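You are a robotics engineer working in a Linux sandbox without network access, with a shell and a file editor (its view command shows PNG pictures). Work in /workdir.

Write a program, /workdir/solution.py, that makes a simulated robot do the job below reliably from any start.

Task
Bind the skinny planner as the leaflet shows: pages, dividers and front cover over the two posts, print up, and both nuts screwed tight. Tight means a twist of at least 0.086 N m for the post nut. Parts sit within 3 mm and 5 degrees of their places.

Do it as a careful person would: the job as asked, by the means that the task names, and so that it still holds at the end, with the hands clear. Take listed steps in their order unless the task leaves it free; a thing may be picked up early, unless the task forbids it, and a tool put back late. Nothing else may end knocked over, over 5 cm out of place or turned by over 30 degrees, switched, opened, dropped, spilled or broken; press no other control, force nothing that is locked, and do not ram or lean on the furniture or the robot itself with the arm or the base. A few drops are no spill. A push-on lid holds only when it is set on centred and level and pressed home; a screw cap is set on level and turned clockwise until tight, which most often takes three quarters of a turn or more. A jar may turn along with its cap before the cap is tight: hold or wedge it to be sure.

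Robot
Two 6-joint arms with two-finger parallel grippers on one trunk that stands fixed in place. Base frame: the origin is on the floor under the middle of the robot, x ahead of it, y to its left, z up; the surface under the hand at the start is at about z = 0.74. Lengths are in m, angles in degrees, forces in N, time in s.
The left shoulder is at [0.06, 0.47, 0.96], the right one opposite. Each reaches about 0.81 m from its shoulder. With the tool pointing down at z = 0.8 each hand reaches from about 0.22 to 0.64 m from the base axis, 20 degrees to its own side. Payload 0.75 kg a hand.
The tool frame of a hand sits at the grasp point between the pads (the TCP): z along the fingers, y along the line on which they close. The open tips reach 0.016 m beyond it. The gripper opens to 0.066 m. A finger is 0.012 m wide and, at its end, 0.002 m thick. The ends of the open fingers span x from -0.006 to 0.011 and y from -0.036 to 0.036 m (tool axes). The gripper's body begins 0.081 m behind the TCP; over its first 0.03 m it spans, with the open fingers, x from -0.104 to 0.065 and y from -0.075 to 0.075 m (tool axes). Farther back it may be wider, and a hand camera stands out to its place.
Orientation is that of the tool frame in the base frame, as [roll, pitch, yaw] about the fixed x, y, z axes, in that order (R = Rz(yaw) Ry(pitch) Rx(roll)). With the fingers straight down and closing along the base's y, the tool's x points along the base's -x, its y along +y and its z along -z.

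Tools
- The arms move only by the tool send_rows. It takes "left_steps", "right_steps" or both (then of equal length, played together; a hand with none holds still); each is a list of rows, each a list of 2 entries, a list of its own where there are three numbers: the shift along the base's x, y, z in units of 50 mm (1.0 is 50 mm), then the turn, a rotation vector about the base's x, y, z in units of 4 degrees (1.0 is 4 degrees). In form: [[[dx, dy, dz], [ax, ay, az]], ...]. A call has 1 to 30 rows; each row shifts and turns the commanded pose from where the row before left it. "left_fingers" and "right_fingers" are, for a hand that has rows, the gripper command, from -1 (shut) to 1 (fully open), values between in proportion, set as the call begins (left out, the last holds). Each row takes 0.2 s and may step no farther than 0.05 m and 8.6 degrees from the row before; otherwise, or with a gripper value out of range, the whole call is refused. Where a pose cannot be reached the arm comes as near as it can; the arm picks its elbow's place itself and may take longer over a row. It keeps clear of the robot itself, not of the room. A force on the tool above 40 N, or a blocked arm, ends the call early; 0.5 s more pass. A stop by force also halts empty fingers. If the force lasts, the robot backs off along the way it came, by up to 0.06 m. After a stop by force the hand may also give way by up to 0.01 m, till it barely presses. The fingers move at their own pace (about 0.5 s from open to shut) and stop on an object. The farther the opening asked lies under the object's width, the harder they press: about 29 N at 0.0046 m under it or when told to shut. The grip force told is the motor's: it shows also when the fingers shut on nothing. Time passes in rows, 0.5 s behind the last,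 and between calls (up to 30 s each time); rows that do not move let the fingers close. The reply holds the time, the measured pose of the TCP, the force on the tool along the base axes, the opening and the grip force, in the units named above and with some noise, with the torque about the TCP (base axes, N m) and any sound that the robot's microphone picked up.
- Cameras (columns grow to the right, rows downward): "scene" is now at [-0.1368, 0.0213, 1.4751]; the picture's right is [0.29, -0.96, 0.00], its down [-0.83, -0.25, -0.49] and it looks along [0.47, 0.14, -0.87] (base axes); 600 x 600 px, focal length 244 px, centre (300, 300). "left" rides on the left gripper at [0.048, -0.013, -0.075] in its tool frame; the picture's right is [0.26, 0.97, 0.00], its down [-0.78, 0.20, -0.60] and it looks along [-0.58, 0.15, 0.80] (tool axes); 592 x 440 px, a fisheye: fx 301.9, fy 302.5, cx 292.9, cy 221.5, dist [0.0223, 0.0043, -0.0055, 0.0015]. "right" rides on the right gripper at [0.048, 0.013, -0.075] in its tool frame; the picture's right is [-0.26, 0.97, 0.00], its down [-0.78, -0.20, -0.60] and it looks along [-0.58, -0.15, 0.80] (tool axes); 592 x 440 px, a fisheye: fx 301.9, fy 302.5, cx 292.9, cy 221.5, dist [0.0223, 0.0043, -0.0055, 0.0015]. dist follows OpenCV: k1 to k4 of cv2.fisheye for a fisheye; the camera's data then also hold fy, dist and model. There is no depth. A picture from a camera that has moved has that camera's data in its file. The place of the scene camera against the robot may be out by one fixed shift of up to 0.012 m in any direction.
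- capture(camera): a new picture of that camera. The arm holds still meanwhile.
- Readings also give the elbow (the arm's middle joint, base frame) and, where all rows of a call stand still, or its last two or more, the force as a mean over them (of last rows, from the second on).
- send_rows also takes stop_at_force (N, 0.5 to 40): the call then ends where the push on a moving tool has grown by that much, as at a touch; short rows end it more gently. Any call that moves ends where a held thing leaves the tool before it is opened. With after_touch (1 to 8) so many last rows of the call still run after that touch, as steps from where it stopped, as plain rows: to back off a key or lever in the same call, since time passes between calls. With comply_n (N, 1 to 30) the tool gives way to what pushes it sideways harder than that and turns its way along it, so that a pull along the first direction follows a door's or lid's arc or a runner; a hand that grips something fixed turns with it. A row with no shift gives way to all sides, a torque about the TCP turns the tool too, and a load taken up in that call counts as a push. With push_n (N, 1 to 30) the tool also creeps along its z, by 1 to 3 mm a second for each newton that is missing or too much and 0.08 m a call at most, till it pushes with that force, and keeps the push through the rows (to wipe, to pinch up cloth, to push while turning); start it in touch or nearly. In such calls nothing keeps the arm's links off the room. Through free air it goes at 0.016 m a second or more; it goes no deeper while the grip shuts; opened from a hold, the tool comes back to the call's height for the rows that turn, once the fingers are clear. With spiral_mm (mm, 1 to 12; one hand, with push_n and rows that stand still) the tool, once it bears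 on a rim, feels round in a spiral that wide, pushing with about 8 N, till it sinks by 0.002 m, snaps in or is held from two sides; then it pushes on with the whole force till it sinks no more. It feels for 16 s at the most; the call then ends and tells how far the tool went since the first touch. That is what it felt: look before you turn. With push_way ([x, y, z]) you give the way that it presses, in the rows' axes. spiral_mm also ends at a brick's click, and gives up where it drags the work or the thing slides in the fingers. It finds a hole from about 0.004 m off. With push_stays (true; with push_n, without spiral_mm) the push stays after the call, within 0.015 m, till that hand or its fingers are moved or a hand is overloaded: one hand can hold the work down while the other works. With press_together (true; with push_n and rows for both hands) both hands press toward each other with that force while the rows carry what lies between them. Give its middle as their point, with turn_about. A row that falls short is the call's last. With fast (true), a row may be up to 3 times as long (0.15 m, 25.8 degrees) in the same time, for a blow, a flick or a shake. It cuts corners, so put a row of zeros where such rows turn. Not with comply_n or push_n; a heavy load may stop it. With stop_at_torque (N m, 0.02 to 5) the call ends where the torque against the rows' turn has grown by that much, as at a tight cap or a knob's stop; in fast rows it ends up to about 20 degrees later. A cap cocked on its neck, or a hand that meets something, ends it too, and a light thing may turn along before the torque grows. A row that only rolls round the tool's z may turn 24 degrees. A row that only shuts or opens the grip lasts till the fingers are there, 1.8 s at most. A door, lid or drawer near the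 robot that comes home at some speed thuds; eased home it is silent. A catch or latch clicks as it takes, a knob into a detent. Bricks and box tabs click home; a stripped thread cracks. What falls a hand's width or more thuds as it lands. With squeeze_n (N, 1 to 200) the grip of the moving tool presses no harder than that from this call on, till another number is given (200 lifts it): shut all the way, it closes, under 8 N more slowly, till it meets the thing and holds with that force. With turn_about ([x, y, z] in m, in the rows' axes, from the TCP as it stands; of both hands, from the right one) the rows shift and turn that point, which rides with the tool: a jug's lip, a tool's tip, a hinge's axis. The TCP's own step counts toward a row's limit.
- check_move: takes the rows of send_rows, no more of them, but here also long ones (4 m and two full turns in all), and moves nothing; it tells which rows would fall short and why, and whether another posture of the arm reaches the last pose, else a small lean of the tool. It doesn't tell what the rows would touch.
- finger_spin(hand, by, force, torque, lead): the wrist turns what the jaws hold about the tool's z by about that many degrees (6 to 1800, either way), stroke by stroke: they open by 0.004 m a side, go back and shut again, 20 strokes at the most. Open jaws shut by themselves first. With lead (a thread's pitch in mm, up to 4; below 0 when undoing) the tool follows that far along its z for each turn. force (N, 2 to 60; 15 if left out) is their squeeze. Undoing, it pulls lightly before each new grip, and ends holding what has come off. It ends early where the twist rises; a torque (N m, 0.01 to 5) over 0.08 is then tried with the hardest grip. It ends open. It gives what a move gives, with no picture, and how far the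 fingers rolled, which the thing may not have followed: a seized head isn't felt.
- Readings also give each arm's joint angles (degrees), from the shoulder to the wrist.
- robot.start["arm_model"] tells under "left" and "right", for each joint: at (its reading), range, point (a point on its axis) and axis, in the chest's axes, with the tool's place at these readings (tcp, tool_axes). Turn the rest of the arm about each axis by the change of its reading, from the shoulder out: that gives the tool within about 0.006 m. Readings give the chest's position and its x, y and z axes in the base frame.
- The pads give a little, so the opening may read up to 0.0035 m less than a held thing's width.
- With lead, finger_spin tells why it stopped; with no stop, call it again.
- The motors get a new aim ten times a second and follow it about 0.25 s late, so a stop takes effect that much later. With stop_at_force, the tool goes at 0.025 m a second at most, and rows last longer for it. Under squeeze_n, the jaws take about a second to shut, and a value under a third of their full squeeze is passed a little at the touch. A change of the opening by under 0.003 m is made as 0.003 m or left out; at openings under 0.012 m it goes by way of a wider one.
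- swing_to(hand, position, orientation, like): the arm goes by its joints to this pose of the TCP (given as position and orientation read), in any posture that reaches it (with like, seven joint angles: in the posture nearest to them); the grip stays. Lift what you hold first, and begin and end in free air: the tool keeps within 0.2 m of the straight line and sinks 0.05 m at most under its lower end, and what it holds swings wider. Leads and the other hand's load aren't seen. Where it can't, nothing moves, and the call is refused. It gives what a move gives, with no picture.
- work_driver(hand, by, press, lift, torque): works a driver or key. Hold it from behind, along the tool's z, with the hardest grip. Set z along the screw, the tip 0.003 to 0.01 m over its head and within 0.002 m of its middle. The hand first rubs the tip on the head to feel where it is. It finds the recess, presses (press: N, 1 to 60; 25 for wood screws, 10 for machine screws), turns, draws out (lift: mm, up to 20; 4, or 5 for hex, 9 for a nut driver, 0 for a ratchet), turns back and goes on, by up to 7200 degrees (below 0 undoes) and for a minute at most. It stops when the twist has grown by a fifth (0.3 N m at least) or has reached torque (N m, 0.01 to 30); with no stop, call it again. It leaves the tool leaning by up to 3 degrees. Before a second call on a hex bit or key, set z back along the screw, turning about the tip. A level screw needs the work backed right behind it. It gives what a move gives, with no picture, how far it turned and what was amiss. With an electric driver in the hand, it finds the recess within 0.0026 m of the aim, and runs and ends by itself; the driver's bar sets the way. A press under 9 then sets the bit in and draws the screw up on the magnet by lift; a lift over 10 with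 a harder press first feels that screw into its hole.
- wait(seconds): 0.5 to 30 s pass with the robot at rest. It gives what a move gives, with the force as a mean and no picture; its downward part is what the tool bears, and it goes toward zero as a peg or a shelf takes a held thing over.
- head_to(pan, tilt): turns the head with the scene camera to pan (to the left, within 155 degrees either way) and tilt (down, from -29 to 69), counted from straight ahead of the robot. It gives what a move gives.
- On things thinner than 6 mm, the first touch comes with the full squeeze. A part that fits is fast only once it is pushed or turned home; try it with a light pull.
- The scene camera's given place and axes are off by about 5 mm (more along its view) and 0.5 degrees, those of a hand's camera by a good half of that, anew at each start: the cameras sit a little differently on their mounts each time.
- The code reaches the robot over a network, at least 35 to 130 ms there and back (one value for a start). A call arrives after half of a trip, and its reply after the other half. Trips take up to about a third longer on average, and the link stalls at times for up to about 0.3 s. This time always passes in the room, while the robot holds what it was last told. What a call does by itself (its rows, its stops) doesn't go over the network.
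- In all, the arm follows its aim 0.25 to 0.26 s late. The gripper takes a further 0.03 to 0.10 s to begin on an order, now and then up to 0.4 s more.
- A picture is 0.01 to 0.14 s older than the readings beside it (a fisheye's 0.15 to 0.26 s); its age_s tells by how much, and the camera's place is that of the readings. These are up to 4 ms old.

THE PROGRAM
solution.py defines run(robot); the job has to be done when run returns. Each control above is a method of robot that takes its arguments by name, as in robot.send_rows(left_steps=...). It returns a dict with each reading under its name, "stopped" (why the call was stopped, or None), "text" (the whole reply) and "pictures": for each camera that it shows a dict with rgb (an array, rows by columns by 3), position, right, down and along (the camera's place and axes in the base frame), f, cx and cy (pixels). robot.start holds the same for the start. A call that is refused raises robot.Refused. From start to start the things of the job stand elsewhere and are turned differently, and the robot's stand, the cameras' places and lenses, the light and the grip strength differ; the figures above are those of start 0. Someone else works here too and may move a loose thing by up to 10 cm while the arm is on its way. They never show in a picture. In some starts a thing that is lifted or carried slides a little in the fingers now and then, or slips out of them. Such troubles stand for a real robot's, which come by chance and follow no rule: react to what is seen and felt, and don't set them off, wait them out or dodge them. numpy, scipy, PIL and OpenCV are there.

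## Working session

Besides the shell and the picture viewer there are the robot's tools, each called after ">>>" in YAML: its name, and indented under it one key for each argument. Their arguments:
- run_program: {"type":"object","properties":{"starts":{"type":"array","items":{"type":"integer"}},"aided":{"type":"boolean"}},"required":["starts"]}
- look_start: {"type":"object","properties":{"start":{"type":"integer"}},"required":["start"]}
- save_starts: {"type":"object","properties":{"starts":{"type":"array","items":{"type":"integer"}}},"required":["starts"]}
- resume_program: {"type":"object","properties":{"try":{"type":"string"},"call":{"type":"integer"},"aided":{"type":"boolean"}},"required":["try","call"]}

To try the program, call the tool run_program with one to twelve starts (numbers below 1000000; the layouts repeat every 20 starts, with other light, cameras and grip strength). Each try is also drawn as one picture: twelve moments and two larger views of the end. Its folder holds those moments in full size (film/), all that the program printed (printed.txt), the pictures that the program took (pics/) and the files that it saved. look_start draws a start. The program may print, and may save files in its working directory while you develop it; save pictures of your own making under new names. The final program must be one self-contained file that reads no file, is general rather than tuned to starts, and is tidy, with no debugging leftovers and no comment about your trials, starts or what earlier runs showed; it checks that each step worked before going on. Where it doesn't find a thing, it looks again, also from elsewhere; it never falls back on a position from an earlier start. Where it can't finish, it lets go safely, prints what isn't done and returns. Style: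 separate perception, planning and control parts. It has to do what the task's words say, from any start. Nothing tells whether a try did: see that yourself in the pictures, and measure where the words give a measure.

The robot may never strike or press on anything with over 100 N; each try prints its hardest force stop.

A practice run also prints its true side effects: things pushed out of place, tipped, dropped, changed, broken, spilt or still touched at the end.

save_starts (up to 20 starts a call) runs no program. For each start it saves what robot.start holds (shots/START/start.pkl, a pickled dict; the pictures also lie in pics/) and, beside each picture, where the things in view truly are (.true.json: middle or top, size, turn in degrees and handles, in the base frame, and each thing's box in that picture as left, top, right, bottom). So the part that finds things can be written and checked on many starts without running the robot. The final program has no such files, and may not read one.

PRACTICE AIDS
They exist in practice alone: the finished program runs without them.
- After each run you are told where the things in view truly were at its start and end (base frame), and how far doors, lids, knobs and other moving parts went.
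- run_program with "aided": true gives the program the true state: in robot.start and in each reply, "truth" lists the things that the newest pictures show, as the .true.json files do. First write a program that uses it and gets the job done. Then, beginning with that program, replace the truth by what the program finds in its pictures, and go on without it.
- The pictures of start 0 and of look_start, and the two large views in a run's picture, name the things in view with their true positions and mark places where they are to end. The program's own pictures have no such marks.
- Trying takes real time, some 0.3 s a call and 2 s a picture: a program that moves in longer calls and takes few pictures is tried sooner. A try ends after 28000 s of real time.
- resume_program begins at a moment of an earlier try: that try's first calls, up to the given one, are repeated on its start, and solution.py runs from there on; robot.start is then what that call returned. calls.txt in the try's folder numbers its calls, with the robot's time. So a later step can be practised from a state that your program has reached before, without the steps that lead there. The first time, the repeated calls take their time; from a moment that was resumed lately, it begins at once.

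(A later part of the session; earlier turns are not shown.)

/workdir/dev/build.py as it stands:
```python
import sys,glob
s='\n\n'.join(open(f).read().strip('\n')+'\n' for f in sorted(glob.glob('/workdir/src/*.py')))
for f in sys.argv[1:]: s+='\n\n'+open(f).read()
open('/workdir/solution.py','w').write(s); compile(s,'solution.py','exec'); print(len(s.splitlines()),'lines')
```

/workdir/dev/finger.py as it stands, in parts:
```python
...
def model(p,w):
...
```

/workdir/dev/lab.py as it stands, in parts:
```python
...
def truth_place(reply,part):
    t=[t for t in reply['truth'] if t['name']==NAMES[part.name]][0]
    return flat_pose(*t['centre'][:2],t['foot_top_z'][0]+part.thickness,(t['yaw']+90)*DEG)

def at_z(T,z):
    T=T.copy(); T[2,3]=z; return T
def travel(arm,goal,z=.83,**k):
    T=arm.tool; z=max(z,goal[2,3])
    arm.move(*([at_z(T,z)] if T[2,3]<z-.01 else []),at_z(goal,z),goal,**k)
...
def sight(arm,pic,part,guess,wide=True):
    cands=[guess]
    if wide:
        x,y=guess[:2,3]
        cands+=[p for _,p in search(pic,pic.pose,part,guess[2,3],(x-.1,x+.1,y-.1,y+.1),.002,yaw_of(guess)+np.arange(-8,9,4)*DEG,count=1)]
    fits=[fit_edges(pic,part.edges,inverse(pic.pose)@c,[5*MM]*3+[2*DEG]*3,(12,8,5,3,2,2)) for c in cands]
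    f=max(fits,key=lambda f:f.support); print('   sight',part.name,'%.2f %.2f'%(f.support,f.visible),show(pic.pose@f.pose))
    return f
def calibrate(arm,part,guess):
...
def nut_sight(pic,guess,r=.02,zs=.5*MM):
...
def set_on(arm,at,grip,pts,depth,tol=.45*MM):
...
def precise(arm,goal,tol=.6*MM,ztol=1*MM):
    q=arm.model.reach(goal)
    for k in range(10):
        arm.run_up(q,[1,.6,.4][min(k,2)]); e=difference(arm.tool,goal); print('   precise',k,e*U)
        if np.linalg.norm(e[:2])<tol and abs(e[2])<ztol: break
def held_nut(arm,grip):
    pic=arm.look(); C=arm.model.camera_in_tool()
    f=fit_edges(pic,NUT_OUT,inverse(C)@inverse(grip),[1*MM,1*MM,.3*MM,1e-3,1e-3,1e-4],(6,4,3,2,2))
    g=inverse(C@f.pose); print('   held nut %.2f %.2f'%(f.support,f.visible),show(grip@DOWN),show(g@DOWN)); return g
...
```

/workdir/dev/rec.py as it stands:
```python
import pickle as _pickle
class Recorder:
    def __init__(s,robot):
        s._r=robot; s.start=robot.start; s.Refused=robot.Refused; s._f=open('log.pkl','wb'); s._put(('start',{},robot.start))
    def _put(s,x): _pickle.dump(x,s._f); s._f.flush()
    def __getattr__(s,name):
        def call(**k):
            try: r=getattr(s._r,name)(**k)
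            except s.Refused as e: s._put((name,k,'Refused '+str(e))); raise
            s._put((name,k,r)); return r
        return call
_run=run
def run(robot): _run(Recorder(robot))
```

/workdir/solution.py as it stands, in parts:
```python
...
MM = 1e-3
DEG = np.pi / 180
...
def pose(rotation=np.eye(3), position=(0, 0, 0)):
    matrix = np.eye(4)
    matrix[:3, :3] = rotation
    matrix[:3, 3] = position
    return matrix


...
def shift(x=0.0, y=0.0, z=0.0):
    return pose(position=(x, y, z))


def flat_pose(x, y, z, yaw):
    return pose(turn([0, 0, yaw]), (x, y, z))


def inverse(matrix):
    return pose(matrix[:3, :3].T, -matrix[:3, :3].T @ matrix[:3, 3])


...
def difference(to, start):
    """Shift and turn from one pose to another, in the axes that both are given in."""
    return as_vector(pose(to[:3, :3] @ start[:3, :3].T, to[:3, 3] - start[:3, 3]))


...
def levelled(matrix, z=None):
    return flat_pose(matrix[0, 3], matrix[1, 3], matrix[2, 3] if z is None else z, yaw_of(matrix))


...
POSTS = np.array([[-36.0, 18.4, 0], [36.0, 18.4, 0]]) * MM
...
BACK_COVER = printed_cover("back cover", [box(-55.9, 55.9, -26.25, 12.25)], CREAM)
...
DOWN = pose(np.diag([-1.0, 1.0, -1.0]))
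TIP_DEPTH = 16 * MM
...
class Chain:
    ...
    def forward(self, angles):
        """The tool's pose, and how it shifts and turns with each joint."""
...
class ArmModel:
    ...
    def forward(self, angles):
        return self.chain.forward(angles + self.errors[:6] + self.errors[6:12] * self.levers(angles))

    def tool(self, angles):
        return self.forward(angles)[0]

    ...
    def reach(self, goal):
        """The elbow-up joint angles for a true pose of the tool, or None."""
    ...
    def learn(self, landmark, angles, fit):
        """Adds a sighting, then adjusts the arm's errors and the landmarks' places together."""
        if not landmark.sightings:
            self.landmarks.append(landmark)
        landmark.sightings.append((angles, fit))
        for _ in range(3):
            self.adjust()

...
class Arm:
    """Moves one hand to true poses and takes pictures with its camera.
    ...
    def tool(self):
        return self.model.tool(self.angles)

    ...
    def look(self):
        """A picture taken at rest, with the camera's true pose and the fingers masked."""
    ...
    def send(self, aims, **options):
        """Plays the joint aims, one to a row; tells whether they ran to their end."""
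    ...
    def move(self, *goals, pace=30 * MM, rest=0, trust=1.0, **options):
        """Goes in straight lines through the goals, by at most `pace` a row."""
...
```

```bash
cd /workdir; ls -la --time-style=full-iso runs/01[45]*/pics/00[23]*png runs/01[45]*/film.png; for r in runs/01[45]*; do cut -c1-250 $r/printed.txt | tail -n +9; done
```

```text
-rw-r--r-- 1 agent agent 1006965 1970-01-01 00:00:00.000000000 +0000 runs/014_start28/film.png
-rw-r--r-- 1 agent agent  356106 1970-01-01 00:00:00.000000000 +0000 runs/014_start28/pics/002_left.png
-rw-r--r-- 1 agent agent  961637 1970-01-01 00:00:00.000000000 +0000 runs/014_start8/film.png
-rw-r--r-- 1 agent agent  425717 1970-01-01 00:00:00.000000000 +0000 runs/014_start8/pics/002_left.png
-rw-r--r-- 1 agent agent  419712 1970-01-01 00:00:00.000000000 +0000 runs/014_start8/pics/003_left.png
   nut 1.61 0.70 1.00 [254.6 400.  756. ] [0. 0. 0.] [254.8 399.9 755.9] [-0.  0.  0.]
   precise 0 [-1.13  0.62 -1.01 -0.14  0.31  1.22]
   precise 1 [-0.56 -1.56  0.32  0.04 -0.19 -0.48]
   precise 2 [-0.2   1.19  0.21 -0.04 -0.08 -0.18]
   precise 3 [ 1.01  0.77  1.02 -0.06 -0.38 -0.18]
   precise 4 [ 1.03 -0.07  0.01  0.07  0.11  0.12]
   precise 5 [0.53 0.03 0.2  0.06 0.1  0.42]
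shut       t=29.3 err [-0.71 -0.   -0.4   0.    0.1  -0.  ] F [2.4, 0.2, 4.6] w 0.0137 33.4  []
shut       t=34.4 err [-2.29  0.08 -0.61  0.55 -0.03 89.89] F [1.9, 2.2, 1.8] w 0.0137 32.9  []
   sight back cover 0.99 1.00 [353.8 264.2 742.9] [-0.54  0.21 18.02]
   errors [ 0.   -0.06 -0.17 -2.53 -0.17  3.9 ] [354.5 263.8 742.9] [ 0.    0.   17.99] mount [ 46.  -14.6 -74.7] [-36.55  -0.19  75.17]
   held nut 1.00 0.58 [0.  0.  8.6] [0. 0. 0.] [0.  0.1 8.7] [ 0.  0. -0.]
   settle 0 [-1.01  1.82] h 6.8 [-0.2  -0.23  0.46  0.13 -0.24 -0.6 ]
   settle 1 [ 0.11 -0.83] h 3.1 [ 0.15  0.12 -0.24 -0.12  0.23  0.54]
   settle 2 [0.19 0.08] h 2.7 [ 0.01  0.03  0.04 -0.1  -0.09  0.08]
pushed     t=49.4 err [-1.96  0.92 -2.92  0.28  0.41  0.28] F [-1.9, 1.7, 7.2] w 0.0137 32.8  []
   joints moved [0.05 0.94 0.11 0.16 0.01 0.21]
set        t=49.4 err [-1.96  0.92 -2.92  0.28  0.41  0.28] F [-1.9, 1.7, 7.2] w 0.0137 32.8  []
      torque [-0.05, -0.25, -0.04] j6 134.4 lag -0.11
       [('back cover', [0.347, 0.261, 0.757], -73.0, 0), ('post nut', [0.307, 0.268, 0.776], -156.0, 0)]
F=0        t=51.0 err [-2.73  1.57 -2.63  0.46  0.74 -0.11] F [-2.8, 1.0, -3.8] w 0.0137 33.0  []
      mean [-1.9, 0.46, -3.34] d [-0. -0. -0.  0.  0.  0.] moved [-0.04 -0.01 -0.06  0.09  0.44 -0.5 ]
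F=5        t=52.6 err [-2.82  1.77 -2.93  0.56  0.75 -0.21] F [2.0, -1.9, 6.7] w 0.0137 32.9  []
      mean [1.2, -1.29, 5.9] d [ 0.    1.14  0.63 -0.1  -0.12 -0.  ] moved [-0.01  0.04 -0.07 -0.03  0.47 -0.48]
F=10       t=54.1 err [-3.04  2.05 -3.63  0.56  0.75 -0.22] F [-1.2, -0.5, 20.1] w 0.0137 33.0  []
      mean [-0.94, -0.43, 20.13] d [ 0.    2.28  1.26 -0.19 -0.26 -0.  ] moved [-0.03  0.12  0.02 -0.02  0.3  -0.51]
F=15       t=55.7 err [-3.58  3.07 -9.34  0.82  0.91 -0.43] F [5.2, -5.2, 21.4] w 0.0137 33.7  []
      mean [5.38, -4.48, 20.89] d [ 0.    3.42  1.88 -0.28 -0.39 -0.  ] moved [-0.04  1.07  0.14 -0.2  -0.48 -0.59]
F=20       t=57.2 err [ -6.42   6.67 -16.48   1.49   1.82  -0.24] F [8.4, -5.9, 22.1] w 0.012 33.1  []
      mean [8.41, -5.89, 21.83] d [ 0.    4.54  2.42 -0.34 -0.64 -0.  ] moved [-0.26  2.25  0.35 -0.16 -0.74 -0.64]
F=0        t=58.8 err [-4.53  4.98 -5.64  1.    1.22 -0.01] F [-2.6, 1.9, -5.8] w 0.012 33.3  []
      mean [-0.6, 1.13, -6.72] d [-0. -0. -0.  0.  0.  0.] moved [-0.24  0.37  0.23 -0.12  0.48 -0.43]
   held nut 0.00 0.50 [0.  0.1 8.7] [ 0.  0. -0.] [0.  0.1 8.7] [ 0.  0. -0.]
turn 0     t=64.5 err [-12.24  10.71 -14.11   3.89   0.64  90.07] F [-0.1, 0.1, 0.8] w 0.0118 32.6  []
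      torque [-0.11, -0.18, 0.16] j6 -136.1 lag -0.37
       [('back cover', [0.332, 0.256, 0.76], -96.0, 3), ('post nut', [0.299, 0.279, 0.779], -64.0, 3)]
back       t=69.5 err [-6.82  5.88 -5.48  1.07  1.93 -1.2 ] F [0.0, -0.7, -4.1] w 0.0248 0.1  []
turn 1     t=72.3 err [ -5.13   5.19  -5.94   0.39   1.64 -51.14] F [-1.9, 2.2, 2.9] w 0.0137 32.3 stopped in row 7 (left hand): the torque grew by the amount asked; the commanded pose is now the measured one ['stopped in row 7 (left hand): the torqu
      torque [-0.23, -0.12, -0.11] j6 82.9 lag 0.00
       [('back cover', [0.338, 0.25, 0.757], -95.0, 0), ('post nut', [0.304, 0.272, 0.776], -116.0, 0)]
   held nut 0.11 0.62 [0.  0.1 8.7] [ 0.  0. -0.] [-0.7  0.6  8.6] [0. 0. 0.]
pressed    t=79.0 err [ -1.44   4.91 -10.18   1.31   0.46   1.97] F [3.7, -2.2, 20.9] w 0.0137 33.2  []
   rolled -114.2
tq 0.03    t=89.6 err [  -5.52    7.38  -13.92   -1.38    1.88 -109.62] F [-1.7, 1.3, 19.3] w 0.0134 33.0  []
      torque [-0.08, -0.21, 0.02] j6 22.8 lag 0.39
       [('back cover', [0.339, 0.252, 0.757], -97.0, 0), ('post nut', [0.305, 0.274, 0.775], 125.0, 0)]
pressed    t=94.9 err [  -4.98    6.5   -12.32   -1.36    1.84 -112.11] F [1.9, -1.5, 20.2] w 0.0137 32.8  []
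   rolled -63.5
tq 0.06    t=101.5 err [  -6.02    8.57  -14.63   -3.87    2.23 -175.65] F [0.5, -0.1, 16.1] w 0.0134 32.9  []
      torque [0.06, -0.16, 0.01] j6 -43.0 lag 0.19
       [('back cover', [0.336, 0.251, 0.757], -98.0, 0), ('post nut', [0.303, 0.275, 0.775], 59.0, 0)]
pressed    t=108.5 err [ -1.32   4.31 -11.28  -0.55   0.91 -87.24] F [6.0, -3.7, 21.5] w 0.0137 32.9  []
   rolled -64.3
tq 0.09    t=114.7 err [  -6.07    4.94  -13.95   -2.87    1.82 -151.16] F [1.9, -3.8, 17.5] w 0.0137 33.7  []
      torque [0.07, -0.09, 0.05] j6 -18.7 lag 0.47
       [('back cover', [0.333, 0.251, 0.758], -99.0, 1), ('post nut', [0.3, 0.275, 0.775], -6.0, 1)]
pressed    t=121.8 err [ -0.78   3.99 -10.05  -0.1    0.76 -62.05] F [7.0, -5.8, 19.5] w 0.0134 33.0  []
   rolled -64.3
tq 0.09    t=127.5 err [  -5.21    2.85  -12.53   -1.67    1.17 -125.8 ] F [-1.4, -2.1, 19.1] w 0.0134 32.7  []
      torque [-0.1, -0.13, 0.13] j6 6.9 lag 0.18
       [('back cover', [0.33, 0.25, 0.758], -97.0, 1), ('post nut', [0.297, 0.273, 0.775], -70.0, 1)]
pressed    t=132.4 err [  -5.18    5.22  -13.14   -2.      1.84 -128.38] F [1.5, -3.7, 20.0] w 0.0134 32.8  []
   rolled -62.8
tq 0.12    t=137.8 err [-12.95   4.58 -15.89   5.49  -1.93 167.88] F [-2.6, -4.4, 16.0] w 0.0134 33.0  []
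      torque [0.16, 0.08, 0.3] j6 -58.7 lag -0.11
       [('back cover', [0.329, 0.256, 0.758], -100.0, 1), ('post nut', [0.296, 0.281, 0.775], -135.0, 1)]
pressed    t=144.8 err [ -12.4    12.56  -22.37   -1.64    4.04 -103.95] F [1.2, -3.0, 3.6] w 0.0 22.8  []
   rolled -63.3
tq 0.15    t=150.2 err [ -16.12   16.16  -24.69   -6.      4.95 -167.36] F [-3.3, 0.9, 3.4] w 0.0 22.4  []
      torque [0.03, 0.11, 0.19] j6 -34.6 lag 0.08
       [('back cover', [0.306, 0.264, 0.757], -87.0, 0), ('post nut', [0.269, 0.28, 0.775], -111.0, 0)]
pressed    t=157.2 err [-12.68  12.85 -21.05  -0.48   3.94 -78.72] F [0.7, -0.1, 2.5] w 0.0 26.0  []
   rolled -64.3
tq 0.20    t=161.0 err [ -17.64   14.97  -23.41   -4.51    5.09 -142.52] F [-4.3, 3.5, 3.1] w 0.0 25.8  []
      torque [0.05, -0.02, 0.09] j6 -10.0 lag 0.61
       [('back cover', [0.304, 0.265, 0.757], -87.0, 0), ('post nut', [0.268, 0.281, 0.775], -111.0, 0)]
pressed    t=168.1 err [-12.17  13.12 -21.23   0.52   3.67 -53.83] F [1.8, -2.3, 3.6] w 0.0 25.5  []
   rolled -65.0
tq 0.30    t=171.8 err [ -17.33   15.35  -23.39   -2.82    5.4  -118.36] F [-5.7, 2.7, 2.5] w 0.0 25.6  []
      torque [0.04, -0.11, 0.01] j6 14.4 lag 0.70
       [('back cover', [0.304, 0.265, 0.757], -87.0, 0), ('post nut', [0.268, 0.281, 0.775], -111.0, 0)]
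open       t=176.9 err [  -5.73    5.79  -10.53   -1.87    2.21 -119.47] F [-1.1, 1.0, -5.0] w 0.026 0.0  []
      torque [-0.07, -0.12, -0.03] j6 13.1 lag 1.05
       [('back cover', [0.304, 0.265, 0.757], -87.0, 0), ('post nut', [0.268, 0.281, 0.775], -111.0, 0)]
   nut 1.59 0.52 1.00 [255.1 402.7 756. ] [0. 0. 0.] [255.6 402.5 755.9] [-0.  0.  0.]
   precise 0 [ 0.26  1.04  0.36 -0.03 -0.35 -0.17]
   precise 1 [-0.68  0.01 -0.36 -0.2   0.06  0.44]
shut       t=20.2 err [-0.8   0.2  -0.6   0.11  0.19 -0.  ] F [1.0, 1.5, 3.1] w 0.0136 33.1  []
shut       t=25.0 err [-2.59 -0.23 -0.53  0.67  0.67 89.58] F [-1.1, 1.1, 1.7] w 0.0134 33.1  []
   sight back cover 0.98 1.00 [354.8 267.1 743.3] [-0.9  -0.53 18.61]
   errors [ 0.    0.05  0.   -2.95 -0.19  4.79] [354.9 265.4 742.9] [ 0.    0.   18.37] mount [ 50.5  -9.8 -74.8] [-36.97   0.06  75.18]
   held nut 0.66 0.58 [0.  0.  8.1] [0. 0. 0.] [-0.8 -0.8  8.1] [-0.  0. -0.]
   settle 0 [-1.49  0.11] h 8.7 [ 0.14 -0.34  0.09  0.02  0.16  0.58]
   settle 1 [ 0.38 -0.57] h 2.5 [ 0.05  0.01  0.17 -0.02 -0.44 -0.3 ]
   settle 2 [-0.7  -0.13] h 2.0 [-0.08  0.11  0.12  0.42 -0.06 -0.48]
   settle 3 [0.2 0.4] h 4.4 [-0.1  -0.16 -0.13  0.05  0.23 -0.19]
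   settle 4 [0.16 0.52] h 2.5 [-0.12 -0.01  0.16  0.08 -0.21 -0.25]
   settle 5 [0.17 0.85] h 2.9 [-0.07 -0.07  0.16 -0.16 -0.17  0.09]
   settle 6 [ 0.12 -1.  ] h 2.6 [ 0.14  0.07  0.03 -0.04 -0.23  0.11]
   settle 7 [-0.65  0.55] h 3.4 [-0.02 -0.04 -0.06  0.04  0.32  0.09]
   settle 8 [-0.91 -0.31] h 4.3 [ 0.08 -0.19 -0.08  0.16  0.27  0.2 ]
   settle 9 [ 0.33 -0.45] h 2.3 [ 0.05  0.14 -0.02 -0.04 -0.12 -0.18]
   settle 10 [0.66 0.12] h 3.0 [-0.11  0.03 -0.06  0.07 -0.02 -0.33]
   settle 11 [-0.3  -0.66] h 2.9 [ 0.19  0.    0.04 -0.16 -0.12  0.26]
   settle 12 [-0.9  -0.05] h 2.6 [ 0.03 -0.05  0.2   0.19 -0.15  0.01]
   settle 13 [0.17 0.08] h 3.2 [-0.06 -0.04 -0.    0.06 -0.03  0.03]
pushed     t=69.4 err [-0.62 -0.15 -1.59  0.02  0.12  0.22] F [-4.5, 3.0, 12.9] w 0.0134 33.5  []
   joints moved [ 0.11  0.83  0.04  0.02 -0.17  0.18]
set        t=69.4 err [-0.62 -0.15 -1.59  0.02  0.12  0.22] F [-4.5, 3.0, 12.9] w 0.0134 33.5  []
      torque [-0.02, -0.24, 0.03] j6 133.2 lag 0.27
       [('back cover', [0.349, 0.26, 0.757], -73.0, 0), ('post nut', [0.31, 0.268, 0.776], -156.0, 0)]
F=0        t=71.1 err [-1.47  0.22 -1.1   0.3   0.44  0.34] F [-1.7, 1.5, -3.1] w 0.0134 33.1  []
      mean [-1.78, 1.07, -3.44] d [-0. -0. -0.  0.  0.  0.] moved [ 0.05 -0.01 -0.14 -0.03  0.57  0.19]
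F=5        t=72.7 err [-1.7   0.41 -1.51  0.2   0.44  0.03] F [3.1, -3.6, 5.9] w 0.0134 32.9  []
      mean [3.24, -2.94, 5.55] d [ 0.    1.15  0.64 -0.11 -0.09 -0.  ] moved [ 0.01 -0.   -0.02  0.09  0.38 -0.26]
F=10       t=74.3 err [-1.89  0.19 -2.    0.3   0.45 -0.07] F [2.6, -2.5, 21.0] w 0.0134 33.4  []
      mean [2.37, -2.46, 19.79] d [ 0.    2.3   1.27 -0.23 -0.16 -0.  ] moved [ 0.1   0.11 -0.06 -0.02  0.38 -0.17]
F=15       t=75.9 err [-2.42  1.35 -5.31  0.57  0.6  -0.18] F [4.8, -4.0, 23.5] w 0.0134 32.7  []
      mean [3.83, -3.4, 23.47] d [ 0.    3.45  1.9  -0.34 -0.26 -0.  ] moved [ 0.07  0.64  0.04 -0.23  0.04 -0.14]
F=20       t=77.5 err [ -3.75   3.59 -10.61   1.13   0.88  -0.39] F [7.9, -7.0, 24.6] w 0.0134 32.4  []
      mean [8.48, -6.85, 25.12] d [ 0.    4.58  2.49 -0.41 -0.46 -0.  ] moved [ 0.07  1.48  0.22 -0.68 -0.43 -0.  ]
F=0        t=79.2 err [-2.73  1.86 -2.81  0.86  0.91 -0.15] F [-1.1, 0.7, -6.5] w 0.0134 33.1  []
      mean [-0.85, 0.55, -6.45] d [-0. -0. -0.  0.  0.  0.] moved [ 0.06  0.34 -0.22 -0.29  1.01 -0.08]
   held nut 0.09 0.58 [-0.8 -0.8  8.1] [-0.  0. -0.] [-0.8 -0.9  8.1] [-0.  0. -0.]
turn 0     t=84.2 err [ -8.83   8.69 -11.46   3.69  -0.07  89.75] F [0.3, -0.1, 2.3] w 0.0134 33.4  []
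      torque [0.01, -0.2, 0.07] j6 -136.5 lag -0.42
       [('back cover', [0.339, 0.262, 0.758], -82.0, 0), ('post nut', [0.301, 0.276, 0.776], -66.0, 0)]
back       t=88.9 err [-2.7   2.52 -2.41  1.08  1.13 -1.14] F [0.7, 1.4, -2.7] w 0.0244 0.1  []
turn 1     t=96.3 err [-1.45  3.7  -4.88  1.42 -0.26 89.83] F [3.4, -2.1, 13.8] w 0.0134 33.1  []
      torque [0.0, -0.11, 0.03] j6 -136.7 lag -0.22
       [('back cover', [0.346, 0.257, 0.757], -82.0, 0), ('post nut', [0.308, 0.271, 0.775], 24.0, 0)]
back       t=101.1 err [-1.93  2.81 -3.71  1.07  1.14 -0.74] F [2.3, -0.1, -2.1] w 0.0244 0.0  []
turn 2     t=103.8 err [ -4.03   3.64  -4.44   0.12   2.03 -73.36] F [-2.3, 1.8, 0.5] w 0.0136 33.4 stopped in row 8 (left hand): the torque grew by the amount asked; the commanded pose is now the measured one ['stopped in row 8 (left hand): the torq
      torque [-0.23, -0.1, -0.2] j6 59.6 lag 0.00
       [('back cover', [0.347, 0.258, 0.757], -82.0, 0), ('post nut', [0.309, 0.272, 0.775], -49.0, 0)]
   held nut 0.57 0.58 [-0.8 -0.8  8.1] [-0.  0. -0.] [-1.5 -0.6  8.1] [0. 0. 0.]
pressed    t=112.0 err [ 0.03  2.   -9.09  1.82  0.11  2.83] F [-0.9, -0.1, 23.7] w 0.0132 32.8  []
   rolled -114.2
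tq 0.03    t=123.8 err [  -3.62    5.24  -10.48   -0.75    1.77 -108.36] F [-3.2, 1.7, 24.3] w 0.013 32.9  []
      torque [0.17, -0.03, 0.07] j6 23.9 lag 0.07
       [('back cover', [0.349, 0.258, 0.757], -81.0, 0), ('post nut', [0.311, 0.271, 0.775], -155.0, 0)]
pressed    t=129.2 err [  -0.73    2.91   -8.65   -0.62    0.97 -109.16] F [3.3, -1.2, 23.6] w 0.0132 33.5  []
   rolled -64.6
tq 0.06    t=135.4 err [   0.88    5.89   -8.98   -2.41    1.26 -172.94] F [-1.4, 3.0, 23.0] w 0.0132 33.1  []
      torque [-0.03, -0.29, 0.13] j6 -41.6 lag 0.99
       [('back cover', [0.35, 0.255, 0.757], -83.0, 0), ('post nut', [0.312, 0.269, 0.774], 138.0, 0)]
pressed    t=142.8 err [  3.04   0.4   -6.77   0.24   0.21 -84.37] F [3.6, -2.7, 22.1] w 0.0139 33.2  []
   rolled -64.8
tq 0.09    t=149.4 err [  -1.37    1.45  -10.     -1.61    0.67 -147.86] F [-0.3, -1.1, 21.2] w 0.0136 32.9  []
      torque [-0.1, -0.18, 0.2] j6 -16.2 lag 0.63
       [('back cover', [0.346, 0.255, 0.757], -84.0, 0), ('post nut', [0.308, 0.27, 0.774], 85.0, 0)]
pressed    t=156.8 err [  3.45  -0.18  -7.13   0.5   -0.11 -58.09] F [4.8, -3.9, 21.8] w 0.0136 33.3  []
   rolled -65.9
tq 0.09    t=161.1 err [  -0.26   -1.51   -8.37   -0.98    0.25 -122.36] F [1.8, -4.1, 19.5] w 0.0136 32.8  []
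      torque [-0.01, -0.14, 0.05] j6 9.6 lag 0.94
       [('back cover', [0.342, 0.252, 0.757], -85.0, 0), ('post nut', [0.305, 0.268, 0.774], 22.0, 0)]
pressed    t=166.5 err [  -1.43   -0.02   -8.9    -1.41    0.97 -124.53] F [3.5, -3.6, 21.6] w 0.0136 32.7  []
   rolled -64.2
tq 0.12    t=171.7 err [ -6.55   0.85 -12.29   4.56  -1.31 171.06] F [-5.2, -1.2, 20.3] w 0.0136 33.2  []
      torque [0.0, -0.1, 0.06] j6 -57.0 lag 1.51
       [('back cover', [0.34, 0.256, 0.758], -88.0, 1), ('post nut', [0.304, 0.273, 0.774], -45.0, 1)]
pressed    t=179.1 err [   2.86    0.05   -8.42   -0.31    0.29 -100.87] F [4.7, -3.6, 22.9] w 0.0134 33.0  []
   rolled -65.1
tq 0.15    t=185.4 err [  -4.79    0.48  -10.26   -3.18    1.27 -165.42] F [-3.5, -2.7, 20.6] w 0.0134 32.5  []
      torque [-0.02, -0.12, 0.1] j6 -33.7 lag 1.73
       [('back cover', [0.339, 0.257, 0.759], -87.0, 4), ('post nut', [0.302, 0.275, 0.775], -111.0, 4)]
pressed    t=192.8 err [ -9.57  11.12 -19.63   0.08   3.6  -76.97] F [1.1, -0.2, 3.0] w 0.0 26.3  []
   rolled -64.6
tq 0.20    t=197.6 err [ -15.     13.35  -22.85   -4.17    5.09 -140.48] F [-4.1, 2.9, 2.2] w 0.0 25.6  []
      torque [-0.11, -0.08, 0.19] j6 -8.9 lag 0.80
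       [('back cover', [0.33, 0.242, 0.757], -78.0, 0)]
pressed    t=205.0 err [ -9.13  10.23 -18.69   1.06   2.93 -51.86] F [2.1, -0.1, 3.3] w 0.0 25.7  []
   rolled -65.2
tq 0.30    t=209.2 err [ -15.2    11.05  -22.13   -2.39    4.79 -115.83] F [-4.2, 1.0, 1.7] w 0.0 25.4  []
      torque [-0.08, -0.04, 0.18] j6 16.2 lag 0.91
       [('back cover', [0.329, 0.239, 0.757], -76.0, 0), ('post nut', [0.29, 0.248, 0.774], -100.0, 0)]
open       t=214.9 err [  -2.69    1.62   -8.7    -1.32    1.53 -117.13] F [-0.9, 2.4, -0.6] w 0.026 0.0  []
      torque [-0.11, -0.04, 0.0] j6 14.8 lag 1.43
       [('back cover', [0.328, 0.236, 0.757], -74.0, 0), ('post nut', [0.289, 0.244, 0.774], -99.0, 0)]
```

```bash
cd /workdir
cat > dev/x8.py <<'E'
KJ=np.array([200,200,200,40,40,40.])
def push(arm,F): return -F*arm.chain.forward(arm.angles)[1][2]/KJ
def brief(arm,ref,tag,truth=True):
    r=arm.reply; s='%-9s t=%.0f'%(tag,r['time'])+' %s F %s Tz %.2f w %.4f j6 %.1f %s'%(np.round(difference(arm.tool,ref)*U,1)[:5],r.get('left_mean force',r['left_wrist_force']),r['left_wrist_torque'][2],arm.opening,arm.angles[5]/DEG,(r['stopped'] or '')[:18])
    if truth: s+=str([(t['centre'],t['yaw'],t['tilt']) for t in arm.robot.capture(camera='left').get('truth',[]) if ('nut' in t['name'] and t['centre'][1]>.1) or 'back' in t['name']])
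    print(s)
def run(robot):
    L=Arm(robot,'left'); st=robot.start; e=np.eye(6)[5]
    lm=calibrate(L,BACK_COVER,truth_place(st,BACK_COVER))
    t=[t for t in st['truth'] if 'nut' in t['name'] and t['centre'][1]>.2][0]
    off=lm.place[:3,3]-truth_place(st,BACK_COVER)[:3,3]
    guess=flat_pose(t['centre'][0]+off[0],t['centre'][1]+off[1],.756,0)
    travel(L,flat_pose(*guess[:3,3],0)@shift(0,0,.04)@DOWN,z=.80,rest=3)
    guess=levelled(nut_sight(L.look(),guess))
    place=flat_pose(*guess[:2,3],.756,0); grip=shift(0,0,TIP_DEPTH-.007)@DOWN
    L.grip(.035); L.move(place@shift(0,0,.012)@grip,pace=.008)
    precise(L,place@grip,1.2*MM); grip=inverse(place)@L.tool
    L.grip(0,200); grip[1,3]=0
    L.move(at_z(L.tool,.81),pace=.01)
    yaw=100*DEG
    at=lm.place@shift(*POSTS[0]); at=flat_pose(*at[:2,3],.785,yaw)
    travel(L,at@shift(.0,0,.03)@grip,z=.81,rest=3); pic=L.look()
    f=sight(L,pic,BACK_COVER,lm.place,False); L.model.learn(lm,L.angles,f)
    grip=held_nut(L,grip)
    at=lm.place@shift(*POSTS[0]); at=flat_pose(*at[:2,3],.785,yaw)
    set_on(L,at,grip,np.array([[0,0,-.010]]),5*MM,tol=.5*MM); ref=at@grip; brief(L,ref,'set')
    top=pose(at[:3,:3],L.tool[:3,3]-[0,0,0])@DOWN; top[2,3]=.781+TIP_DEPTH-.0065
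    total=0; F=10; stops=0
    for k in range(16):
        q=L.model.reach(shift(0,0,-min(total/360*.7,4.2)*MM)@top); base=q+L.bias
        if k: L.send([L.aim]*1+[base+(L.aim-base)[5]*e*(1-s/12) for s in range(0,13)],left_fingers=-.25); L.bias+=.3*(q-L.angles)*[1,1,1,1,1,0]; brief(L,ref,'back',False)
        L.send([base]*2+[base+push(L,F)]*3,left_fingers=-1.); brief(L,ref,'press %.0f'%F,False)
        F=np.clip(F+.6*(11-L.reply['left_mean force'][2]),5,18)
        slow=total>5.2*360; by=min(270,5.25*360-total) if not slow else 120; n=int(by/(5 if slow else 22.5)+.99); a=L.angles[5]; aim=L.aim.copy()
        tq=[.06,.09,.09,.12,.15,.15][min(stops,5)] if slow else .09
        ok=L.send([aim-e*by*DEG*s/n for s in range(1,n+1)]+[aim-e*by*DEG]*2,stop_at_torque=tq)
        total+=(a-L.angles[5])/DEG; brief(L,ref,'turn %.0f %.0f tq%.2f'%(total,(a-L.angles[5])/DEG,tq))
        if slow and (not ok or total>6.2*360): stops+=1
        if stops>4: break
        L.send([base+e*(L.angles[5]-q[5])])
    L.grip(.026); brief(L,ref,'open')
E
python dev/build.py dev/lab.py dev/x8.py dev/rec.py; python -c "import runpy; runpy.run_path('solution.py')"
```

```text
879 lines
```

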